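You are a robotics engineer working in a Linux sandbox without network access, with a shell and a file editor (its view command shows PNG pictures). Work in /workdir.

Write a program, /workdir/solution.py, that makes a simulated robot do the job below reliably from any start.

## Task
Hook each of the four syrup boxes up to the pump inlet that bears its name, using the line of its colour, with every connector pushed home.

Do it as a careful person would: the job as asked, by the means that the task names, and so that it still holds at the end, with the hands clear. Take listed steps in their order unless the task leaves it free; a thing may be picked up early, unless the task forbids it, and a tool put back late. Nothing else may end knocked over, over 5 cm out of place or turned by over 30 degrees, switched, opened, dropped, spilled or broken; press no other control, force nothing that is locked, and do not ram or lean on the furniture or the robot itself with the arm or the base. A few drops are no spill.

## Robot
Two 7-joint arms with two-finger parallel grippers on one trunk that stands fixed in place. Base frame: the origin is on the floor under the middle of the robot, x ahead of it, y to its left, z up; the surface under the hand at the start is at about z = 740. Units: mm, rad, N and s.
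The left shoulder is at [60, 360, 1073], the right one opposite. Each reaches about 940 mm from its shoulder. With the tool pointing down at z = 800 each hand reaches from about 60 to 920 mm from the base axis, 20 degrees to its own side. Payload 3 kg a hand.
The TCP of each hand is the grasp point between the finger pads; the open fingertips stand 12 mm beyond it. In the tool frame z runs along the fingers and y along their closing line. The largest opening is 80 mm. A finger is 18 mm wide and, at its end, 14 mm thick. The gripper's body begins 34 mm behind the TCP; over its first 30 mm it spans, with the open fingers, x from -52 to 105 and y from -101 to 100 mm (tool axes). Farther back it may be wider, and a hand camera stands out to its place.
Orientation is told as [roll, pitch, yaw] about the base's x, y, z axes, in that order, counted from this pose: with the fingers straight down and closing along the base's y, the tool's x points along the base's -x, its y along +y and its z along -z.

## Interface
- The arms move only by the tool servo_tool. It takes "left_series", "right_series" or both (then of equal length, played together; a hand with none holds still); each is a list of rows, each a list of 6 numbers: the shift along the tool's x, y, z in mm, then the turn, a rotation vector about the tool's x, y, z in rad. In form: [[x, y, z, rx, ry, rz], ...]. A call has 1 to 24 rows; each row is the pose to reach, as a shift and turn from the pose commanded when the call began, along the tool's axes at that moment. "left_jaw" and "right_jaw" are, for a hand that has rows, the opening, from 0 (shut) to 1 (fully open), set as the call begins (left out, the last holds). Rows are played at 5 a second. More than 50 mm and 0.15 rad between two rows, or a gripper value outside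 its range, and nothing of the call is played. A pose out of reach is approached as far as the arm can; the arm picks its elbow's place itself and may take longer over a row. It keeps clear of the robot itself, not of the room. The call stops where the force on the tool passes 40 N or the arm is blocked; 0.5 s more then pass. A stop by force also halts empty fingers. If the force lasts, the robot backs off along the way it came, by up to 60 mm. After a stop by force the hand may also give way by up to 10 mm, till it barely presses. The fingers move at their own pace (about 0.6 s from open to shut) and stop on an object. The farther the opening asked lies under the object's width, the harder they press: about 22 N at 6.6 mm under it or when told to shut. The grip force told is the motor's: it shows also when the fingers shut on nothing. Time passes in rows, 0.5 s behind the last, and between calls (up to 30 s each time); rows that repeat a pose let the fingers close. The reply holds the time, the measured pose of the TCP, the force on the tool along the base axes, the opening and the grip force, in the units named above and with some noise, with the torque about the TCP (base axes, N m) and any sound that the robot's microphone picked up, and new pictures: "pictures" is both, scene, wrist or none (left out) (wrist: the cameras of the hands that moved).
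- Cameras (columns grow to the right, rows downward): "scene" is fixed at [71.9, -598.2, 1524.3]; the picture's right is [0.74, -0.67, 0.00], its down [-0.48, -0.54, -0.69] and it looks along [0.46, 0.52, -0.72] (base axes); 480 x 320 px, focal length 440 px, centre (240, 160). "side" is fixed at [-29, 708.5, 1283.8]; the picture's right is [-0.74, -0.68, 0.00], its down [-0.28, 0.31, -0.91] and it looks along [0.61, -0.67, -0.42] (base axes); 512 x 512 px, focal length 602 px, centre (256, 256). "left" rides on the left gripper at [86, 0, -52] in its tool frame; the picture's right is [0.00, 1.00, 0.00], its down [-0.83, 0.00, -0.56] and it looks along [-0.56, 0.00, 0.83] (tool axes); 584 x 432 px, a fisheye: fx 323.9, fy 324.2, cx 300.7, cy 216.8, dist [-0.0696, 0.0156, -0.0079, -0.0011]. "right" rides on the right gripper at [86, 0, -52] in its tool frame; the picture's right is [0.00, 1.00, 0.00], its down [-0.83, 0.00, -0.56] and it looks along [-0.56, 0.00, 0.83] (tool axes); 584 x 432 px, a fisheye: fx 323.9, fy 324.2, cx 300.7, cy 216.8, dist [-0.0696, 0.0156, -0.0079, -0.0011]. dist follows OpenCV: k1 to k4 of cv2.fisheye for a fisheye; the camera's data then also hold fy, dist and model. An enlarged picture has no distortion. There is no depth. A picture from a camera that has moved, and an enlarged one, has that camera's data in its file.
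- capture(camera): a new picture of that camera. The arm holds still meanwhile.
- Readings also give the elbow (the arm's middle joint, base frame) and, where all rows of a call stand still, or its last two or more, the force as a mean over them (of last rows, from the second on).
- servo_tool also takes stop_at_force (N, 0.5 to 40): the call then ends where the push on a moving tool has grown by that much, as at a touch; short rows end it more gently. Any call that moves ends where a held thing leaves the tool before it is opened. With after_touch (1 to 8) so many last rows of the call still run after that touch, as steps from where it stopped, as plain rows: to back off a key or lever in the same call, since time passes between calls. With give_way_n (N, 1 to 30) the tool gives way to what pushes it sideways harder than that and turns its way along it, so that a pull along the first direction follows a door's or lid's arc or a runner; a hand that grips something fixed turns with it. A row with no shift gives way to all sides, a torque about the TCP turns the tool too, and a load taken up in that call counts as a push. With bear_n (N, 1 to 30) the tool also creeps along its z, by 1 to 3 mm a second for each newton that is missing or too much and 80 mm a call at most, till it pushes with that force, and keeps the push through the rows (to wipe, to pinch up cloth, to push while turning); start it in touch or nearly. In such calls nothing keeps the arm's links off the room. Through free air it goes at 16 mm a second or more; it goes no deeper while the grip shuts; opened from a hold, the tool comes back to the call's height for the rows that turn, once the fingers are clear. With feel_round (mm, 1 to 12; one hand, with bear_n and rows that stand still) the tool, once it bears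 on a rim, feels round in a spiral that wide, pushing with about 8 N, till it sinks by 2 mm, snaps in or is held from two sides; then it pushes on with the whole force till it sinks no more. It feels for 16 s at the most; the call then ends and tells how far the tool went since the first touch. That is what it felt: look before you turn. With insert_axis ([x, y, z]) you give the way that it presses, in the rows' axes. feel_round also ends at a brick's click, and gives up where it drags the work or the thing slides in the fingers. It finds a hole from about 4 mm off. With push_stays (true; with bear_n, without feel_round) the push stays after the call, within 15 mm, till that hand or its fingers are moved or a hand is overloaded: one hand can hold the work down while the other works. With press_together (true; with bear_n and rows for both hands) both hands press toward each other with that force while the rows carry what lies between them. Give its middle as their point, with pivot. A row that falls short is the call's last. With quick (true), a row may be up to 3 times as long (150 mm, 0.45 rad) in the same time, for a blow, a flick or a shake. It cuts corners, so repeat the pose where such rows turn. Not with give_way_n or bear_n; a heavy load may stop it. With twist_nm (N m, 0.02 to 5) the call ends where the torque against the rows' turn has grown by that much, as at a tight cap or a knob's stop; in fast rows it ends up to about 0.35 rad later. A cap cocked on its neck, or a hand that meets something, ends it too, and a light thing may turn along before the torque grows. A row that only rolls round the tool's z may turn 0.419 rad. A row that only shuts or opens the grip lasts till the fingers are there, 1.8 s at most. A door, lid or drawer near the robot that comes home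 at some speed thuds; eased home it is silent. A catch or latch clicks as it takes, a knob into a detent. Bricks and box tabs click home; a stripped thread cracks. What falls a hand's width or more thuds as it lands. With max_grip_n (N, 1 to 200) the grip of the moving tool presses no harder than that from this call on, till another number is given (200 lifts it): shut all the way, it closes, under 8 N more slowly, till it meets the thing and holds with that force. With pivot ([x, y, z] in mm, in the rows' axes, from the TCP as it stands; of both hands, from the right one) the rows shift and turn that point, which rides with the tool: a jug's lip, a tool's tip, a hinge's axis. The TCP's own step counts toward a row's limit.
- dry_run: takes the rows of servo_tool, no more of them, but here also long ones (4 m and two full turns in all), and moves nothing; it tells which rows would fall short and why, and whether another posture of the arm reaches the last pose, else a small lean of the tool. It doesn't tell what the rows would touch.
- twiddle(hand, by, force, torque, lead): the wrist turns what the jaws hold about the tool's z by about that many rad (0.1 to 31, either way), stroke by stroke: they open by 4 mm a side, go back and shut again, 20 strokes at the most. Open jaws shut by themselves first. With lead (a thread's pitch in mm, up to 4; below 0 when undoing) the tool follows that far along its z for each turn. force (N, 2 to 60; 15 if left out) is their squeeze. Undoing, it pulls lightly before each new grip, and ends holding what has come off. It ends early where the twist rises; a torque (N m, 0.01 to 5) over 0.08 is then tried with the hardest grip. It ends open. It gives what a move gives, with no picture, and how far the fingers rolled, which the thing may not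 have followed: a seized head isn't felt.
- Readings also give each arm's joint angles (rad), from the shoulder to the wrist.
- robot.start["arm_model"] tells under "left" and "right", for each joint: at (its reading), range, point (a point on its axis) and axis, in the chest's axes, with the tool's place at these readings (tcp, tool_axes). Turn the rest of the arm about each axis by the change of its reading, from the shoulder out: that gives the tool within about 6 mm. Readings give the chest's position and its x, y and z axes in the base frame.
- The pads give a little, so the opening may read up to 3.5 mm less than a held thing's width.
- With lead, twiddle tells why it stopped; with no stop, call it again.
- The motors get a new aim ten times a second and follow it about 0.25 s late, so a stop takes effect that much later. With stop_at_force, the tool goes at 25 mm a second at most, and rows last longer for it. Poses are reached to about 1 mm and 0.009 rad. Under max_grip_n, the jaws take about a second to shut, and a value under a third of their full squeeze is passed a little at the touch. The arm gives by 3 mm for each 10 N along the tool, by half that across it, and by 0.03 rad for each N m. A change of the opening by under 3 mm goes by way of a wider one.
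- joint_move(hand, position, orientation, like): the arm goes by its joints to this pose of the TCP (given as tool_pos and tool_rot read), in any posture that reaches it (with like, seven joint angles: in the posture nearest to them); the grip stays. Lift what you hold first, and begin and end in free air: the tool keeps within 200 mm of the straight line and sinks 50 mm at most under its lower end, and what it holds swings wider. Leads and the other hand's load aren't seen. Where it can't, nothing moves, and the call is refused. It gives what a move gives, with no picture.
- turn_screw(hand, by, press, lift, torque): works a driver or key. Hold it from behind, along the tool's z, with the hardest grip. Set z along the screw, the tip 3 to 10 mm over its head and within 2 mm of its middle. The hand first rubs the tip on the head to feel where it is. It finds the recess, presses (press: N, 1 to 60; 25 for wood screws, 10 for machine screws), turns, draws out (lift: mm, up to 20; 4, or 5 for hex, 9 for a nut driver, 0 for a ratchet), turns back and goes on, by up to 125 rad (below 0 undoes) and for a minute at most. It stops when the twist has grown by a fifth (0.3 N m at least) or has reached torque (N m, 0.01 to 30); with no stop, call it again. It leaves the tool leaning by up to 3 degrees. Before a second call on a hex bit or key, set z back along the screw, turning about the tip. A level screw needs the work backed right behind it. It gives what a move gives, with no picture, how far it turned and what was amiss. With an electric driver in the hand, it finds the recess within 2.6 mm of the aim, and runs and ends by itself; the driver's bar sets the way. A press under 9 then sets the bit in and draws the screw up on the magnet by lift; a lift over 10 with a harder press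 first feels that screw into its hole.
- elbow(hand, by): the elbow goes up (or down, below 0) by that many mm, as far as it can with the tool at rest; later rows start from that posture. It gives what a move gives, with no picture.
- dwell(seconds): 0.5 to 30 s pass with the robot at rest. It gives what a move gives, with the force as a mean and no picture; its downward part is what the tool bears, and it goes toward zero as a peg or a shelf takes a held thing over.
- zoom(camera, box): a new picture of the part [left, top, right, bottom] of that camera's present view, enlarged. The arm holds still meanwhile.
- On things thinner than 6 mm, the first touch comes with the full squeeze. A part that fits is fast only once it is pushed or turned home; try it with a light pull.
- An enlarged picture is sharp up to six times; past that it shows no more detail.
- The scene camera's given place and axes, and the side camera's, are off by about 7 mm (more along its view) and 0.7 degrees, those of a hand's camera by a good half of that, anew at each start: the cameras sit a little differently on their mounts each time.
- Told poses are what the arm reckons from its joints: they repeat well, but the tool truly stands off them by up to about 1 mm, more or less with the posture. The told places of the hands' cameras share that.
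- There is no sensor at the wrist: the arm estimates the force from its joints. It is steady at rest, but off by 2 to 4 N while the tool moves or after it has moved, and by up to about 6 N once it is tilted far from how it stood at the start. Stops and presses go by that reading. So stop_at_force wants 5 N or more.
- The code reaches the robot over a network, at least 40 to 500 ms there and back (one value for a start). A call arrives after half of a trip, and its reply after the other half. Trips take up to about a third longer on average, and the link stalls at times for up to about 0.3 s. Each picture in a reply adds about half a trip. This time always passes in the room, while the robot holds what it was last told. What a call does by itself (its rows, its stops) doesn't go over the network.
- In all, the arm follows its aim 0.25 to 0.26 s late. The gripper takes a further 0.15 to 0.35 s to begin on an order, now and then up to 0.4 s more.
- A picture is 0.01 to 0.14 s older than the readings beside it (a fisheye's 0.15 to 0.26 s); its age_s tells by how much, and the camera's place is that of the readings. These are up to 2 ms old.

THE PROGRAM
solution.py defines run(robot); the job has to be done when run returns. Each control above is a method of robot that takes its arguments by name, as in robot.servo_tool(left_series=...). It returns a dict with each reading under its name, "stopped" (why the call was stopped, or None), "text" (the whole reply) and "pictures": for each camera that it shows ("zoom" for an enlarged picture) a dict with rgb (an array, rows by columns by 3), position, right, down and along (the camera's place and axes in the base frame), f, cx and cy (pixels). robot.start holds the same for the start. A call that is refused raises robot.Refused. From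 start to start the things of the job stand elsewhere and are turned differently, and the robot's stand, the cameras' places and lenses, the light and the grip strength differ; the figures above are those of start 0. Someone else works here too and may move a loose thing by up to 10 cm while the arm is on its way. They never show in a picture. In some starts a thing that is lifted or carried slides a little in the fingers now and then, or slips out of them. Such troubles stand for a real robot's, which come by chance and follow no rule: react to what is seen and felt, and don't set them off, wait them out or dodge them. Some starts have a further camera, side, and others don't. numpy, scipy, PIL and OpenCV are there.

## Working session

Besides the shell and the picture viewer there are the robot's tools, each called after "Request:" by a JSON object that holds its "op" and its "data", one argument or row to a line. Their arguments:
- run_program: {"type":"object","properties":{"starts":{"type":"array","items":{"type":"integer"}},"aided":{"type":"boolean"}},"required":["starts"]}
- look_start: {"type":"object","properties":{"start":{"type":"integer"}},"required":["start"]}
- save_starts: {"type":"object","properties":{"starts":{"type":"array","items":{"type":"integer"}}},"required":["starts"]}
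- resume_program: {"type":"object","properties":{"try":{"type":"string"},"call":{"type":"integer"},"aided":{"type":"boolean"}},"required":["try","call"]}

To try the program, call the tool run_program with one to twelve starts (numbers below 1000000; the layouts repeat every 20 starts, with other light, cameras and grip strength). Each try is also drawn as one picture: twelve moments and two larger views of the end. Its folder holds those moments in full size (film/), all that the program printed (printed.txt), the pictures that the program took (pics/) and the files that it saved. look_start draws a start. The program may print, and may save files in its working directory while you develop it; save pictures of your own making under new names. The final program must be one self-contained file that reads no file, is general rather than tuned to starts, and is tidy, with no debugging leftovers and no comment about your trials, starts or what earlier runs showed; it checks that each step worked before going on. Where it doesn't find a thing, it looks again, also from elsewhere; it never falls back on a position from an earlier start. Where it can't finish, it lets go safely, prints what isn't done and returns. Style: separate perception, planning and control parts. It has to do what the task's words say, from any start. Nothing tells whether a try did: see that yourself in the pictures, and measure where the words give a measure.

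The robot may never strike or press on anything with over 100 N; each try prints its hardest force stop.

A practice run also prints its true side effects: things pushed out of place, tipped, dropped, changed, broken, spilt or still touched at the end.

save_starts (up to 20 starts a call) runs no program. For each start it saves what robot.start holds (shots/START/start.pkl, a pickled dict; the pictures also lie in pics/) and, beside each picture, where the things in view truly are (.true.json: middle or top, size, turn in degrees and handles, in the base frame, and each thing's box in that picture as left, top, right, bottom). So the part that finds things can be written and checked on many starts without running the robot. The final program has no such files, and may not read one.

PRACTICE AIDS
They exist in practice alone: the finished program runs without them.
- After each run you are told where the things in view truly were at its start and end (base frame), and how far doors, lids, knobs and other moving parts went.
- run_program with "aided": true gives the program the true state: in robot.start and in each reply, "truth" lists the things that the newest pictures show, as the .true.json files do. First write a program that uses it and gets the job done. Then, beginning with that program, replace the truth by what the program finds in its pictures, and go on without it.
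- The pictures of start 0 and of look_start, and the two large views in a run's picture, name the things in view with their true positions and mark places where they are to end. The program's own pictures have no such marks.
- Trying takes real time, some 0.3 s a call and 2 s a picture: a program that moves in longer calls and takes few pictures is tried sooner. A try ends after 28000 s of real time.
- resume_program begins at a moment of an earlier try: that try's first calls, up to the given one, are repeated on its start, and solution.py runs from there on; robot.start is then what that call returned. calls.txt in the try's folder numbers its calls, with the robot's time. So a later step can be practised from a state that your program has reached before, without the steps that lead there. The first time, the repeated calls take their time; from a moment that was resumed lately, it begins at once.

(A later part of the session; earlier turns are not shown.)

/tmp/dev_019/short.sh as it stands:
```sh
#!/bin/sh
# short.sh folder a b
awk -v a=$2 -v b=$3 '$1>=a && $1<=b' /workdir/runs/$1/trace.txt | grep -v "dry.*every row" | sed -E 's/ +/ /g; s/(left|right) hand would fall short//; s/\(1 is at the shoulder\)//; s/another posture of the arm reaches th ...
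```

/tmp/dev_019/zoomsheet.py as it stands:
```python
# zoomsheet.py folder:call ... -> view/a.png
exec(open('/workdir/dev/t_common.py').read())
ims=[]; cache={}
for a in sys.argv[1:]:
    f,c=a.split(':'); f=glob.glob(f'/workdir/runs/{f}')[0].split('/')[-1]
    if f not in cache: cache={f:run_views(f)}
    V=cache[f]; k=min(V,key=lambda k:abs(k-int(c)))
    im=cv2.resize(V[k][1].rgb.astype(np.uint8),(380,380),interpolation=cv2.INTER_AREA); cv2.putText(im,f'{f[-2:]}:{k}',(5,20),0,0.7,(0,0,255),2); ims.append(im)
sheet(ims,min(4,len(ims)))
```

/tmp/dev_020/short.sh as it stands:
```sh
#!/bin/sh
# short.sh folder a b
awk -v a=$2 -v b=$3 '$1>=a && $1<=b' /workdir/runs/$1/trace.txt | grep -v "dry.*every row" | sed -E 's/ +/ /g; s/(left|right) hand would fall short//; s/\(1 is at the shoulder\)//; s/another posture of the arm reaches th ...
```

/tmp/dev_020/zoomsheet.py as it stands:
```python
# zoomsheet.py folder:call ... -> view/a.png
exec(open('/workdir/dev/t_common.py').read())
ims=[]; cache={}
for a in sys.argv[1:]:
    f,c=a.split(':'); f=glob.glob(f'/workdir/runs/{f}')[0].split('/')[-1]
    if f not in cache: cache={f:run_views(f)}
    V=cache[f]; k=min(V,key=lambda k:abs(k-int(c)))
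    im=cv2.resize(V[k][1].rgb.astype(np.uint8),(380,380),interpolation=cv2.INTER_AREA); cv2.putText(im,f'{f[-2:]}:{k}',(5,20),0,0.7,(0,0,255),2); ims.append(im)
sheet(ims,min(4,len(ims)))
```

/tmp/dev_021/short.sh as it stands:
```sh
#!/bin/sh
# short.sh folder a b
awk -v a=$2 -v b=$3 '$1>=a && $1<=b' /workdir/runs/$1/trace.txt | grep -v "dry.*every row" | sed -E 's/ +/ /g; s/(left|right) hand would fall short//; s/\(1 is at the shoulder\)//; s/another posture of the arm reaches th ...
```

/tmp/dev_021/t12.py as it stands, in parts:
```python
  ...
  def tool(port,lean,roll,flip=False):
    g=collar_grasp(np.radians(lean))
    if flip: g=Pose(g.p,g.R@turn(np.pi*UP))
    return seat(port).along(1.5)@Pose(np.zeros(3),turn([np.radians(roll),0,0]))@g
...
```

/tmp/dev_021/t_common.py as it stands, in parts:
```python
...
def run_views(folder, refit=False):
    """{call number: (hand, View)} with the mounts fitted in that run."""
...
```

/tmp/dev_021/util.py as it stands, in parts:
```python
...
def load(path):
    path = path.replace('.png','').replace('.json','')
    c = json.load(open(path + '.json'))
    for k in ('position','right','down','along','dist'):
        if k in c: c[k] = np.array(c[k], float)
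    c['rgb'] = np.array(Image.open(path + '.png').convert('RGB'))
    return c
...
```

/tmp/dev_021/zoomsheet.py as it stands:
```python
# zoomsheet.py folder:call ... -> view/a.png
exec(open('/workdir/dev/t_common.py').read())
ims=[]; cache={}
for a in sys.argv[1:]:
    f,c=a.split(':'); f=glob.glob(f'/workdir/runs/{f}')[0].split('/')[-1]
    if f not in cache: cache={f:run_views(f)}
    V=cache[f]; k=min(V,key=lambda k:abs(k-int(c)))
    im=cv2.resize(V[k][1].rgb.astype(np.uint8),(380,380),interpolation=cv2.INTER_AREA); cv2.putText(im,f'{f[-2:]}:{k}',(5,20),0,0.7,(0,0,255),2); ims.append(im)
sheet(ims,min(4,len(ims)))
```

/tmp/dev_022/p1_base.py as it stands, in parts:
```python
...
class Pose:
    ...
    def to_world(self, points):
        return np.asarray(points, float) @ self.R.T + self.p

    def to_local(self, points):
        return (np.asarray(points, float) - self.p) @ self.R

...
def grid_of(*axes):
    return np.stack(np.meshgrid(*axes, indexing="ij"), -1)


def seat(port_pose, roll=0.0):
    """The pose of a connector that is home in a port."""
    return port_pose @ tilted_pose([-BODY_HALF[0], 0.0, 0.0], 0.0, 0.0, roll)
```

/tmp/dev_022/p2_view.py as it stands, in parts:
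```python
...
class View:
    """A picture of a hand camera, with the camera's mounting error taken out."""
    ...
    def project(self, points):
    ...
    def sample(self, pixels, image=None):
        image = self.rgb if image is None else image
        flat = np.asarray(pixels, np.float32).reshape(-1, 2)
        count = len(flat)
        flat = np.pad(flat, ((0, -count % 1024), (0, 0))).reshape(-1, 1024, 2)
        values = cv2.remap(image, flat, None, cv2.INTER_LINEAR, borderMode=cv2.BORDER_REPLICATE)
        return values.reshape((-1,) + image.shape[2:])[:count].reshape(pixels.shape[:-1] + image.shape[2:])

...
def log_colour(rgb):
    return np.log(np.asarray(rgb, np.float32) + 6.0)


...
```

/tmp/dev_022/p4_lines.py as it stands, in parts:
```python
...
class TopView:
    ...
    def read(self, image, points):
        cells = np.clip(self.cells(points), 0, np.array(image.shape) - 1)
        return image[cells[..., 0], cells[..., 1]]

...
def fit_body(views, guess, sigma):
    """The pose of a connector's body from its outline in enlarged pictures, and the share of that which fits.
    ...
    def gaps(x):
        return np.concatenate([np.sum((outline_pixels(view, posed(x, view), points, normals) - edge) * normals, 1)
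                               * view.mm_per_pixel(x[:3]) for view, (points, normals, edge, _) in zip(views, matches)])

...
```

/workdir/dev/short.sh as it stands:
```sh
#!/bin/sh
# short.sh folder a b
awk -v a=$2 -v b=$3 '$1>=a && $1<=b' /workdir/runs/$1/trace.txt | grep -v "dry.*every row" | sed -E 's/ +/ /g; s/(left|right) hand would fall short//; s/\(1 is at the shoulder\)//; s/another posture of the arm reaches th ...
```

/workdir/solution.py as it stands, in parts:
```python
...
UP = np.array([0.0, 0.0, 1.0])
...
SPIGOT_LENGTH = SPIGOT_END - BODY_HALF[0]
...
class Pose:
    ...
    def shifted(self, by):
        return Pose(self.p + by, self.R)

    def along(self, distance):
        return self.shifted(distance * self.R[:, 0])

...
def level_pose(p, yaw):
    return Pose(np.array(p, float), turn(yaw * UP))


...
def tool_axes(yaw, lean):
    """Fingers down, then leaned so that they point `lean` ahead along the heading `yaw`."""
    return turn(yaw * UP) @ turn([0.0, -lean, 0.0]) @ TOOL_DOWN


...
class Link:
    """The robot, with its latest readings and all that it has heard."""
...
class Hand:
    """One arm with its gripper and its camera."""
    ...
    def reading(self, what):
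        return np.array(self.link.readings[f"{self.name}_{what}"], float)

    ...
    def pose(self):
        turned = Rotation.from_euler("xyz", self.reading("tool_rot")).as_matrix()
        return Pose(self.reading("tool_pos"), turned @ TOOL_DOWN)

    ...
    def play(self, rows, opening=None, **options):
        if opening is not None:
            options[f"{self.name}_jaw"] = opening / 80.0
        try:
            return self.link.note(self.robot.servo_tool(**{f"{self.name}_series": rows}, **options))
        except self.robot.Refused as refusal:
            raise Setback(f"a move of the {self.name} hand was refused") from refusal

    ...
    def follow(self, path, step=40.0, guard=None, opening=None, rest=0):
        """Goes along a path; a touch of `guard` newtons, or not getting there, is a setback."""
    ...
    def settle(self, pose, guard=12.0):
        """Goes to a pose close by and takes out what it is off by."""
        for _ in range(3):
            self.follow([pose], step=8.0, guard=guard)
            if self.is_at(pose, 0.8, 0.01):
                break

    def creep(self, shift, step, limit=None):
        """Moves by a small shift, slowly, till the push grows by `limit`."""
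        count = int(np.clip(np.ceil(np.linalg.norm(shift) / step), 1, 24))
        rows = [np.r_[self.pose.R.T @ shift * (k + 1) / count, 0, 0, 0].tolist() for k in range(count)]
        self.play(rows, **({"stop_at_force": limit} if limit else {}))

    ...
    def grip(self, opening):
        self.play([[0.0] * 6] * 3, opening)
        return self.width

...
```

```bash
cd /workdir/dev; for a in 020_start60:147 020_start61:284 020_start66:93 020_start66:437 020_start70:490 021_start74:217 021_start97:232 022_start104:294 022_start104:334 022_start110:416; do f=${a%:*}; c=${a#*:}; grep -E "^ *($((c-3))|$((c-4))|$((c-5))|$((c-6))) push_home" ../runs/$f/trace.txt | sed -E 's/.*tool/  '$a' aim/'; sh short.sh $f $c $((c+5)) 400 | grep servo | sed -E "s/servo . t[0-9]+ n[0-9]+ //; s/\{'bear.*0\}/feel/; s/ r \[[^]]*\]//; s/: it sank.*//; s/[{}']//g" | grep -v -E "jaw|saf: 8" | cut -c1-90; done
```

```text
  020_start60:147 aim P(640.3 14.4 795.5 y179.8 p-27.0 r180)
147 feel p [635. 14.4 794. ] F [-1.5 0.3 -0.1] w 9.0 STOP row 3 
148 saf: 14.0 p [635.5 14.8 793.5] F [-0.5 0.6 0.6] w 9.0 STOP row 10 
149 saf: 18.0 p [636.5 15. 792.6] F [-1.8 0. 0.6] w 9.0 STOP row 13 
152 saf: 22.0 p [639.2 15.7 794.4] F [-18.6 -2. 1.5] w 15.4 HEARD snap 
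  020_start61:284 aim P(490.1 173.1 795.7 y-179.8 p-27.0 r180)
284 feel p [485.2 173.2 794.7] F [ 0.3 -2.1 -1. ] w 8.8 STOP row 3 
285 saf: 14.0 p [487.4 173.5 794.8] F [ 3.6 -1.1 -1.8] w 8.8 STOP row 13 
286 saf: 18.0 p [487.6 173.7 794.9] F [-9.6 -4.8 0.4] w 8.8 
289 saf: 22.0 p [490.2 174. 795.6] F [-21.7 -4.6 -0.3] w 15.3 HEARD snap 
  020_start66:93 aim P(590.1 3.5 795.5 y-179.8 p-23.0 r180)
 93 feel p [586. 2.9 795.2] F [-2.4 -1.2 -2. ] w 9.0 STOP row 3 
 94 saf: 14.0 p [588.6 2.7 794.5] F [ 4.2 -0.9 -3.5] w 9.0 STOP row 12 
 95 saf: 18.0 p [588.7 2.4 794.2] F [-11.6 2.4 -1.3] w 9.0 
 98 saf: 22.0 p [590.5 2.3 795.1] F [-21.2 3.1 0. ] w 15.4 HEARD snap 
  020_start66:437 aim P(561.0 239.4 796.0 y175.9 p-19.0 r180)
437 feel p [550.7 241.1 795.6] F [-4.2 -1. -1.4] w 9.0 
438 saf: 14.0 p [554.8 241. 795.5] F [-7.4 -2.4 -0.4] w 9.0 
439 saf: 18.0 p [559.3 241.6 793.5] F [-13.9 -2.4 -1.8] w 9.0 
442 saf: 22.0 p [561.4 242.7 791.9] F [-14.7 -1.4 -1.6] w 15.1 
  020_start70:490 aim P(468.3 -180.5 796.0 y-176.0 p-27.0 r180)
490 feel p [ 463.2 -181.4 795.8] F [-2.1 0. -2.7] w 9.0 STOP row 3 
491 saf: 14.0 p [ 465. -181.6 795.9] F [ 1.9 1. -3.5] w 9.0 STOP row 14 
492 saf: 18.0 p [ 465.2 -181.8 795.1] F [-10.2 2.1 -2.1] w 9.0 
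495 saf: 22.0 p [ 468. -182.1 796.1] F [-22.7 3.3 -1.3] w 15.8 HEARD snap 
  021_start74:217 aim P(539.6 3.1 795.7 y179.9 p-23.0 r180)
217 feel p [535.8 2.9 795.5] F [-0.8 0.3 1.2] w 9.1 STOP row 3 
218 saf: 14.0 p [537.5 2.7 795.4] F [ 2.3 -0.1 0. ] w 9.1 STOP row 10 
219 saf: 18.0 p [538. 2.7 795.5] F [-10.9 2.2 1.9] w 9.1 
222 saf: 22.0 p [540.5 2.2 794.1] F [-23.2 1.8 1.3] w 15.4 HEARD snap 
  021_start97:232 aim P(489.6 172.6 795.3 y177.2 p-30.9 r174)
232 feel p [484.8 173.5 795.4] F [ 0.4 -0.7 1.2] w 9.0 STOP row 3 
233 saf: 14.0 p [486.5 173.1 795. ] F [3. 0.8 0.6] w 9.0 STOP row 13 
234 saf: 18.0 p [487.4 173.2 795.4] F [-9.2 -1.6 -0.2] w 9.0 
237 saf: 22.0 p [489.5 174.3 795.6] F [-22.4 -8.9 3.9] w 15.9 HEARD snap 
  022_start104:294 aim P(479.9 252.4 794.6 y166.4 p-16.4 r149)
294 feel p [474.5 253.4 793.4] F [-1.1 -2.5 0.6] w 9.1 STOP row 3 
295 saf: 14.0 p [475.2 253.9 792.6] F [-1.9 -1.8 -1.1] w 9.2 STOP row 15 
296 saf: 18.0 p [477.3 254.6 792.6] F [-12.9 -2.3 -0.8] w 9.2 
299 saf: 22.0 p [479.7 253.8 793.5] F [-20.8 -5.1 0.1] w 15.5 HEARD snap 
  022_start104:334 aim P(414.6 385.2 794.8 y167.2 p-19.8 r148)
334 feel p [409.7 385.4 793.6] F [-0.1 -2.1 -0.5] w 9.1 STOP row 3 
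335 saf: 14.0 p [410.3 386.2 792.9] F [-0.9 -3.3 -0.8] w 9.1 STOP row 14 
336 saf: 18.0 p [410.5 386.5 793.2] F [-14.4 -4.7 -1.7] w 9.1 
339 saf: 22.0 p [414.5 387.4 792.5] F [-14.7 -2.7 0.7] w 15.3 HEARD snap 
  022_start110:416 aim P(473.3 391.5 794.7 y-176.5 p-23.2 r147)
416 feel p [467.7 390.2 793.7] F [ 0.3 -2.7 -0.6] w 8.8 STOP row 3 
417 saf: 14.0 p [468.1 391.2 792.5] F [ 0.8 -1.7 -1.5] w 8.8 STOP row 12 
418 saf: 18.0 p [468.7 391.9 792.3] F [ 0.6 -5. -1.9] w 8.5 STOP row 15 
421 saf: 22.0 p [471.8 392.9 793.4] F [-13.9 -8.8 -1.5] w 15.6 HEARD snap 
```

```bash
cd /workdir/dev; cat > x61.py <<'E'

def run(robot):
    link = Link(robot); hand = Hand.__new__(Hand); hand.link, hand.robot, hand.name = link, robot, 'left'
    def show(tag):
        tr = robot.capture(camera='left')['truth']
        c = [t for t in tr if t['name'] == 'brown connector' and t['centre'][0] > 550][:1]
        print(tag, hand.pose.p.round(1), round(hand.width, 1), hand.reading('contact_force'), [(t['centre'], t['yaw'], t['tilt']) for t in c], ''.join(link.sounds)); link.sounds.clear()
    seated = level_pose([618.5, 3.1, 789.7], 0.0); grasp = Pose(np.array([-28.8, 0, 5.9]), tool_axes(0, np.radians(23))); axis = seated.R[:, 0]
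    up = seated.shifted(2.5 * UP)
    hand.follow([up.along(-SPIGOT_LENGTH - 12.0) @ grasp], guard=12.0)
    hand.settle(up.along(-SPIGOT_LENGTH - 5.0) @ grasp); show('before')
    hand.creep(16 * axis, 0.8, 10.0); show('in')
    hand.grip(15.0); show('loose')
    for k in range(3):
        hand.grip(22.0); hand.follow([seated.along(-18.0) @ grasp], step=4.0); hand.play([[0.0] * 6] * 8); show('free')
        hand.grip(15.0); hand.creep(16 * axis, 1.0, 5.0); show('touch'); hand.grip(0.0); show('shut')
        hand.creep(-2.0 * axis, 0.5); show('pulled')
E
cat p[0-9]*.py x61.py > ../solution.py
```

```text
(no output)
```

Request:
{"op": "resume_program", "data": {
  "try": "022_start106",
  "call": 86,
  "aided": true
}}

```text
start 106: the program ran to its end; ended at 248 s after 41 calls; force stops 0; side effects: syrup tea line a is still touched; picture: runs/024_start106/film.png
truly, at the start (base frame, mm): orange syrup line middle [377.0, -41.0, 744.0]; orange connector middle [335.0, 251.0, 751.0], turned 8.0 degrees; orange connector middle [416.0, -334.0, 751.0], turned -172.0 degrees; red syrup line middle [395.0, 120.0, 745.0]; red connector middle [394.0, 415.0, 751.0], turned 0.0 degrees; red connector middle [385.0, -176.0, 754.0], turned 178.0 degrees; brown syrup line middle [435.0, 40.0, 745.0]; brown connector middle [458.0, 335.0, 751.0], turned -5.0 degrees; brown connector middle [418.0, -254.0, 756.0], turned 178.0 degrees; green syrup line middle [521.0, 41.0, 744.0]; green connector middle [544.0, 335.0, 751.0], turned -5.0 degrees; green connector middle [493.0, -253.0, 751.0], turned 175.0 degrees; orange syrup box middle [690.0, -176.0, 835.0], turned -74.0 degrees; lime syrup box middle [690.0, 230.0, 835.0], turned -94.0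 degrees; cola syrup box middle [694.0, 430.0, 835.0], turned -62.0 degrees; tea syrup box middle [698.0, -380.0, 835.0], turned -122.0 degrees
truly, at the end (base frame, mm): orange syrup line middle [377.0, -41.0, 744.0]; orange connector middle [335.0, 251.0, 751.0], turned 8.0 degrees; orange connector middle [416.0, -334.0, 751.0], turned -172.0 degrees; red syrup line middle [387.0, 120.0, 745.0]; red connector middle [394.0, 415.0, 751.0], turned 0.0 degrees; red connector middle [385.0, -176.0, 754.0], turned 178.0 degrees; brown syrup line middle [444.0, -18.0, 752.0]; brown connector middle [612.0, 3.0, 789.0], turned -90.0 degrees; brown connector middle [420.0, -253.0, 751.0], turned -178.0 degrees; green syrup line middle [505.0, 86.0, 752.0]; green connector middle [546.0, 343.0, 751.0], turned 8.0 degrees; green connector middle [620.0, -57.0, 789.0], turned -90.0 degrees; orange syrup box middle [690.0, -176.0, 835.0], turned -74.0 degrees; lime syrup box middle [690.0, 230.0, 835.0], turned -94.0 degrees; tea syrup box middle [698.0, -380.0, 835.0], turned -122.0 degrees; cola syrup box middle [694.0, 430.0, 835.0], turned -62.0 degrees
before [570.2   2.6 797.9] 9.0 [-1.2  2.1 -2.1] [([601.0, 3.0, 790.0], -90.0, 88)] 
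in [583.8   2.7 798.6] 9.0 [-8.4  3.1 -1.1] [([614.0, 3.0, 791.0], -90.0, 88)] 
loose [583.8   2.7 798.6] 14.8 [-1.1  2.3 -1.8] [([614.0, 3.0, 791.0], -90.0, 88)] 
free [574.    4.1 794.6] 21.8 [ 0.3  2.1 -1. ] [([614.0, 3.0, 791.0], -90.0, 88)] 
touch [584.5   3.5 794.7] 14.8 [-0.8  0.3  0.5] [([614.0, 3.0, 790.0], -90.0, 91)] 
shut [584.4   3.6 794.7] 9.4 [-0.3  0.7  0.1] [([614.0, 4.0, 790.0], -91.0, 91)] 
pulled [583.2   3.8 794.4] 9.4 [ 2.9 -0.5 -0.4] [([613.0, 4.0, 790.0], -91.0, 91)] 
free [572.2   3.1 795.9] 22.2 [-1.2  2.1 -0.9] [([613.0, 4.0, 790.0], -91.0, 91)] 
touch [584.    2.9 795.5] 15.2 [ 0.4  1.4 -2.1] [([614.0, 3.0, 789.0], -90.0, 92)] 
shut [583.9   2.8 795.4] 9.0 [ 0.7  1.  -1.8] [([614.0, 3.0, 789.0], -90.0, 92)] 
pulled [582.9   2.9 795.4] 9.0 [ 3.7  0.6 -1.9] [([613.0, 3.0, 789.0], -90.0, 92)] 
free [571.3   3.  795.9] 21.8 [ 0.6  0.4 -1.7] [([613.0, 3.0, 789.0], -90.0, 92)] 
touch [583.3   2.7 795.1] 14.8 [-1.1  0.9 -0.8] [([613.0, 3.0, 789.0], -90.0, 92)] 
shut [583.3   2.8 795.6] 9.0 [-0.7  0.7 -1.1] [([613.0, 3.0, 789.0], -90.0, 92)] 
pulled [581.9   3.4 795.5] 9.0 [ 1.7 -1.5 -1. ] [([612.0, 3.0, 789.0], -90.0, 92)]
```

```bash
cd /workdir/dev; cp /tmp/solution_022.py ../solution.py; S=022_start106; grep -h "HEARD" ../runs/$S/trace.txt | awk '{printf "%s:", $1; for(i=1;i<=NF;i++) if($i=="HEARD") printf "%s ", $(i+1)}'; echo; sh short.sh $S 945 956 150;  sh short.sh $S 988 997 150; sh short.sh $S 1063 1073 150; grep -l press_again ../runs/0[12][0-9]*/trace.txt; python3 zoomsheet.py $S:928 $S:945 $S:1063 $S:1098 $S:1184 $S:1090 $S:939 $S:1190
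```

```text
54:snap 137:snap 485:snap 540:thud 575:snap 615:snap 719:snap 784:snap 912:pop 1044:snap 
945 zoom {'camera': 'right', 'box': [251, 24, 354, 127]} 
945 gap pump:brown -> 10.43
947 servo r t2165 n11 {'saf': 12.0} p [574. 2.5 828.7] r [ -0.1 -31.2 0.1] F [-3. 2.8 2.8] w 80.0 
948 servo r t2167 n3 {'jaw': 0.28} p [574. 2.4 828.6] r [ -0.1 -31.1 0.1] F [-2.8 2.3 2.8] w 21.4 
949 servo r t2169 n4 {'saf': 8.0} p [572.5 3.4 798.3] r [ -0.1 -31.2 -0.4] F [-2.6 3.1 4. ] w 21.4 
950 servo r t2170 n3 {'jaw': 0.19} p [572.6 3.2 798.2] r [ -0.1 -31.1 -0.4] F [-2.5 3.3 3.8] w 14.4 
951 servo r t2171 n1 {'saf': 8.0} p [571. 4.1 798.2] r [ -0.1 -31.2 -0.4] F [-1.9 3.5 3.5] w 14.4 
952 servo r t2177 n24 {'saf': 16.0} p [594.4 3.5 798.5] r [ -0.1 -31.1 -0.4] F [-0.8 2.3 1.5] w 14.4 
953 servo r t2178 n3 {'jaw': 0.28} p [594.3 3.6 798.5] r [ -0.1 -31.1 -0.4] F [-0.8 2.5 1.4] w 21.4 
954 servo r t2180 n5 {'saf': 15.0} p [589.6 3.5 827.5] r [ -0.1 -31.1 -0.4] F [-1.1 2.2 0. ] w 21.4 
956 servo r t2187 n4 {'saf': 12.0} p [589.8 3.2 985.3] r [ -0.1 -31.1 -0.4] F [-1.7 2.9 -1.8] w 21.4 
956 press_again -> None
988 servo l t2247 n3 {'saf': 12.0} p [458. -29.8 766.2] r [ 0.1 -0.2 21.1] F [-2.2 0.4 -1.5] w 34.3 
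989 servo l t2248 n1 {'saf': 12.0} p [457.9 -28.8 765.3] r [ 0.1 0.3 21.6] F [-1.9 0.8 -2.2] w 34.3 
990 servo l t2251 n8 {'saf': 7.0} p [458.1 -28.8 753.7] r [ 0.1 0.3 21.6] F [-1.3 1.5 -0.8] w 34.3 
991 servo l t2252 n3 {'jaw': 0.0} p [458. -28.8 753.6] r [ 0.1 0.3 21.6] F [-1.5 1.3 -0.7] w 4.7 
993 servo l t2259 n5 {'saf': 12.0} p [384.8 -36.9 788.7] r [ 0. -0.3 21.5] F [ 4.7 5.2 -1.3] w 4.7 STOP row 4 
994 servo l t2264 n22 {'saf': 7.0} p [385. -37.6 757.2] r [ 0. -0.3 21.5] F [ 6.6 4. -0.8] w 4.7 
995 servo l t2267 n3 {'jaw': 0.42} p [389.5 -37.9 759.3] r [-0.2 -0.3 21.8] F [ 5.9 -3.9 -0.2] w 30.0 
995 drag SETBACK the left hand was held up on its way
997 servo l t2272 n6 {'saf': 12.0} p [390.9 -39.4 839. ] r [-0.2 -0.4 21.9] F [ 7.3 -1.4 -3.5] w 30.4 STOP row 3 
1063 zoom {'camera': 'left', 'box': [253, 27, 354, 128]} 
1063 gap pump:orange -> 3.92
1065 servo l t2417 n9 {'saf': 12.0} p [581.6 122.2 825.2] r [ 0.3 -22.9 0.6] F [-0.9 0.8 -2.2] w 80.0 
1066 servo l t2419 n3 {'jaw': 0.28} p [581.5 122.4 825.1] r [ 0.3 -22.9 0.6] F [-0.7 1. -1.9] w 21.4 
1067 servo l t2421 n4 {'saf': 8.0} p [580.4 122.6 795.3] r [ -0.2 -23.4 0.7] F [-1.4 2.5 -1. ] w 21.4 
1068 servo l t2423 n3 {'jaw': 0.19} p [580.2 122.7 795. ] r [ -0.2 -23.4 0.7] F [-1. 2.5 -2. ] w 14.4 
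1069 servo l t2424 n1 {'saf': 8.0} p [579.3 122.3 795.2] r [ -0.3 -22.9 0.7] F [-0.9 1.6 -2. ] w 14.4 
1070 servo l t2430 n24 {'saf': 16.0} p [589.4 122.2 794.4] r [ 0.2 -22.4 0.2] F [-1.2 2.4 -1.4] w 14.4 STOP row 24 
1071 servo l t2431 n3 {'jaw': 0.28} p [589.5 122.3 794.9] r [ 0.4 -22.9 0.2] F [-1.7 2.4 -1.4] w 21.4 
1072 servo l t2433 n5 {'saf': 15.0} p [585. 122.3 824.6] r [ 0.4 -22.9 0.2] F [-1.5 1. -2.8] w 21.4 
../runs/022_start106/trace.txt
```

View /workdir/view/a.png

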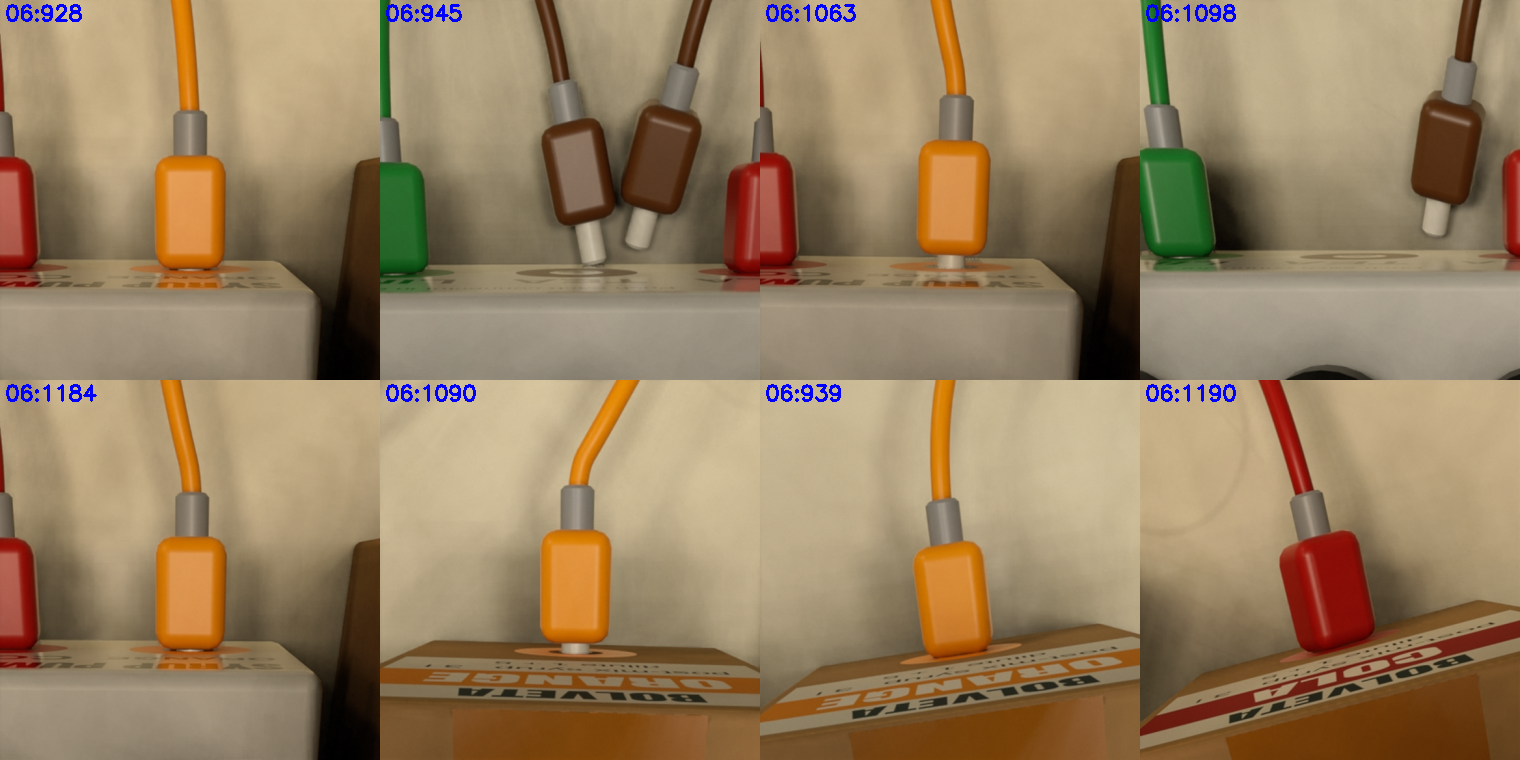

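```bash
cd /workdir/dev; cat > t62.py <<'E'
exec(open('/workdir/dev/t_common.py').read())
out=[]
for f in sorted(glob.glob('/workdir/runs/02[012]_*/trace.txt')):
    ports={}; rolls={}; folder=f.split('/')[-2]; V=run_views(folder)
    for l in open(f):
        if re.match(r' *\d+ ports',l):
            for m in re.finditer(r'(\w+:\w+) P\(([-\d.]+) ([-\d.]+) ([-\d.]+) y([-\d.]+)',l): ports[m[1]]=np.array([float(x) for x in m.groups()[1:]])
        m=re.match(r' *\d+ find_box (\S+) .*-> P\(([-\d.]+) ([-\d.]+) ([-\d.]+) y([-\d.]+)',l)
        if m: ports[m[1]]=np.array([float(x) for x in m.groups()[1:]])
        m=re.search(r'choose.*Plug \w+ (\w+:\w+).*roll (-?\d+)',l)
        if m: rolls[m[1]]=float(m[2])
        m=re.match(r' *(\d+) gap (\S+) -> (\S+)',l)
        if m:
            v=V[int(m[1])][1]
            out.append((folder,int(m[1]),m[2],ports[m[2]].copy(),rolls[m[2]],m[3],dict(v.picture,rgb=cv2.imencode('.png',v.picture['rgb'])[1]),v.tool.p,v.tool.R,v.camera.p,v.camera.R,v.white))
pickle.dump(out,open('/workdir/view/gaps.pkl','wb')); print(len(out))
E
python3 t62.py; cat > t63.py <<'E'
exec(open('/workdir/dev/t_common.py').read())
def face_depth(view, face):
    depths = np.arange(-7.0, 7.1, 0.2)
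    asides = np.multiply.outer([-1, 1], [14.5, 16.0, 17.5, 22.5, 24.0, 25.5])
    colours = log_colour(view.sample(view.project(face.to_world(grid_of(depths, asides.ravel(), 0.0)[:, :, 0]))))
    colours = colours.reshape(len(depths), 2, 2, 3, 3).mean(3)
    contrast = np.linalg.norm(colours[:, :, 0] - colours[:, :, 1], axis=-1)
    contrast = cv2.GaussianBlur(contrast, (1, 0), 0, sigmaY=3.0)
    return depths[np.argmax(contrast, 0)], contrast.max(0), depths[np.argmax(contrast.min(1))], contrast.min(1).max()
rows=[]; cache={}
import os
if os.path.exists('/workdir/view/gapfits.pkl'): cache=pickle.load(open('/workdir/view/gapfits.pkl','rb'))
for folder,c,port,pr,roll,old,pic,tp,tR,cp,cR,w in pickle.load(open('/workdir/view/gaps.pkl','rb')):
    v=View(dict(pic,rgb=cv2.imdecode(pic['rgb'],1)),Pose(tp,tR),white=w); v.camera=Pose(cp,cR)
    face=level_pose(pr[:3],np.radians(pr[3]))
    if (folder,c) not in cache:
        guesses = [seat(face, np.radians(roll) + twist).along(-out) for out in (1.0, 7.0) for twist in (-0.3, 0.0, 0.3)]
        pose, support = max((fit_body([v], guess, (0.3, 0.02, 0.3)) for guess in guesses), key=lambda fit: fit[1])
        cache[folder,c]=(pose.p,pose.R,support)
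    p,R,support=cache[folder,c]; off=seat(face).to_local(p)
    d=face_depth(v,face.shifted(off[1]*face.R[:,1]))
    rows.append((folder[-3:],c,port,old,-off[0],d[2]-off[0],d[3],d[0]-off[0],d[1],support,face.to_local(v.camera.p)))
pickle.dump(cache,open('/workdir/view/gapfits.pkl','wb'))
G=np.array([r[5] for r in rows]); print(np.percentile(G,[1,5,25,50,75,95,99]),np.percentile([r[6] for r in rows],[0,1,5,25,50]),np.percentile([r[9] for r in rows],[0,1,5,25,50]))
for r in rows:
    if abs(r[5]-np.median(G))>0.9: print(*[np.round(x,2) if not isinstance(x,str) else x for x in r])
E
time python3 t63.py
```

```text
286
[-0.59  0.24  0.53  0.66  0.87  1.48  9.52] [0.17 0.18 0.22 0.38 0.51] [0.11 0.75 0.81 0.84 0.87]
t60 425 box:red 2.09 1.35 1.75 0.22 [ 1.55 -3.05] [0.41 0.32] 0.86 [-30.33  -3.54 322.77]
t62 370 box:brown 0.22 3.48 10.28 1.6 [10.28 10.48] [1.6  2.03] 0.83 [-28.03   1.48 320.31]
t64 610 box:red 1.53 1.53 8.53 0.4 [0.73 8.33] [0.42 0.57] 0.8 [-22.23   1.09 321.73]
t72 474 box:orange 1.22 1.89 1.69 0.57 [1.69 1.29] [0.57 0.64] 0.85 [-26.4    3.96 323.88]
t77 952 box:red 0.42 0.68 -4.92 0.27 [ 0.88 -6.32] [0.37 0.53] 0.82 [-27.3   -3.93 325.86]
t63 461 box:red -0.90 2.58 9.38 0.45 [9.38 8.78] [0.45 0.86] 0.84 [-26.2   -5.43 327.46]
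t73 452 box:red 0.08 1.99 1.59 0.21 [1.79 1.59] [0.35 0.21] 0.86 [-29.17   1.94 311.93]
t76 473 box:green 1.85 3.37 10.37 0.72 [10.37 10.37] [0.72 1.23] 0.88 [-25.38  -6.99 322.99]
t97 646 box:green 1.68 0.91 1.71 0.38 [1.71 1.71] [0.53 0.38] 0.89 [-24.     0.13 320.6 ]
100 409 box:red 1.27 2.81 8.61 0.45 [8.61 8.41] [0.45 0.83] 0.85 [-24.8    0.22 323.25]
104 467 box:red 2.08 1.6 8.6 0.28 [0.8 8.6] [0.41 0.45] 0.8 [-23.85   4.48 315.71]
106 934 box:red 0.93 -0.45 -0.45 0.27 [ 0.35 -4.25] [0.43 0.45] 0.82 [-21.25   1.98 319.41]
106 945 pump:brown 10.43 10.86 12.26 0.52 [12.26 12.46] [0.52 0.61] 0.45 [-19.93  -2.62 317.74]
106 1063 pump:orange 3.92 3.94 3.94 0.41 [3.74 3.94] [0.53 0.41] 0.94 [-23.85   1.32 319.6 ]
106 1090 box:orange 2.13 2.11 3.11 0.55 [3.11 2.91] [0.55 0.89] 0.95 [-19.8   -2.56 317.94]
106 1098 pump:brown None -2.4 -1.4 0.2 [-5.2 -1.6] [0.27 0.4 ] 0.11 [-14.54  51.27 317.54]
106 1198 box:orange 2.12 2.1 3.1 0.54 [3.1 2.7] [0.54 0.88] 0.94 [-19.23  -3.32 317.87]
110 448 box:brown 0.78 -0.05 -4.05 0.19 [-7.05  4.55] [0.27 0.27] 0.86 [-23.33  -1.82 322.49]
real	2m3.351s
user	2m3.130s
sys	0m0.318s
```

```bash
cd /workdir; ls; ls dev; wc -l dev/p*.py; cat dev/build.sh; cat dev/ed.py
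```

```text
dev
pics
runs
shots
solution.py
start0
view
build.sh
cal009.pkl
e1.py
e2.py
e3.py
e4.py
e5.py
e6.py
e7.py
e8.py
e9.py
ed.py
ins.py
joints.py
kin.py
lib0.py
mk_e10.py
mkhover.py
mont.py
p1_base.py
p2_view.py
p3_rings.py
p4_lines.py
p5_plan.py
p6_control.py
poses.pkl
pumpx.pkl
scenes.pkl
scenes.py
scenes019.pkl
short.sh
t1.py
t10.py
t11.py
t12.py
t13.py
t14.py
t15.py
t16.py
t17.py
t18.py
t19.py
t2.py
t20.py
t21.py
t22.py
t23.py
t24.py
t25.py
t26.py
t27.py
t28.py
t29.py
t3.py
t30.py
t31.py
t32.py
t33.py
t34.py
t35.py
t36.py
t37.py
t38.py
t39.py
t4.py
t40.py
t41.py
t42.py
t43.py
t44.py
t45.py
t46.py
t47.py
t48.py
t49.py
t5.py
t50.py
t51.py
t52.py
t53.py
t54.py
t55.py
t56.py
t57.py
t59.py
t6.py
t60.py
t62.py
t63.py
t7.py
t8.py
t9.py
t_common.py
tr.sh
util.py
x17.py
x58.py
x61.py
x_dev.py
zoomsheet.py
  136 dev/p1_base.py
  105 dev/p2_view.py
  212 dev/p3_rings.py
  229 dev/p4_lines.py
  541 dev/p5_plan.py
  586 dev/p6_control.py
 1809 total
#!/bin/sh
# build.sh [final]
cd /workdir/dev
if [ "$1" = final ]; then cat p[0-9]*.py > ../solution.py; else cat p[0-9]*.py x_dev.py > ../solution.py; fi
python3 -c "import ast;ast.parse(open('../solution.py').read())"
P1,P2,P3,P4,P5,P6=['/workdir/dev/'+f for f in ('p1_base.py','p2_view.py','p3_rings.py','p4_lines.py','p5_plan.py','p6_control.py')]
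def sub(p, old, new):
    s=open(p).read(); assert s.count(old)==1, (p, s.count(old), old); open(p,'w').write(s.replace(old,new))
def between(p, a, b, new):
    s=open(p).read(); i=s.index(a); j=s.index(b,i+1) if b else len(s); open(p,'w').write(s[:i]+new+s[j:])
```

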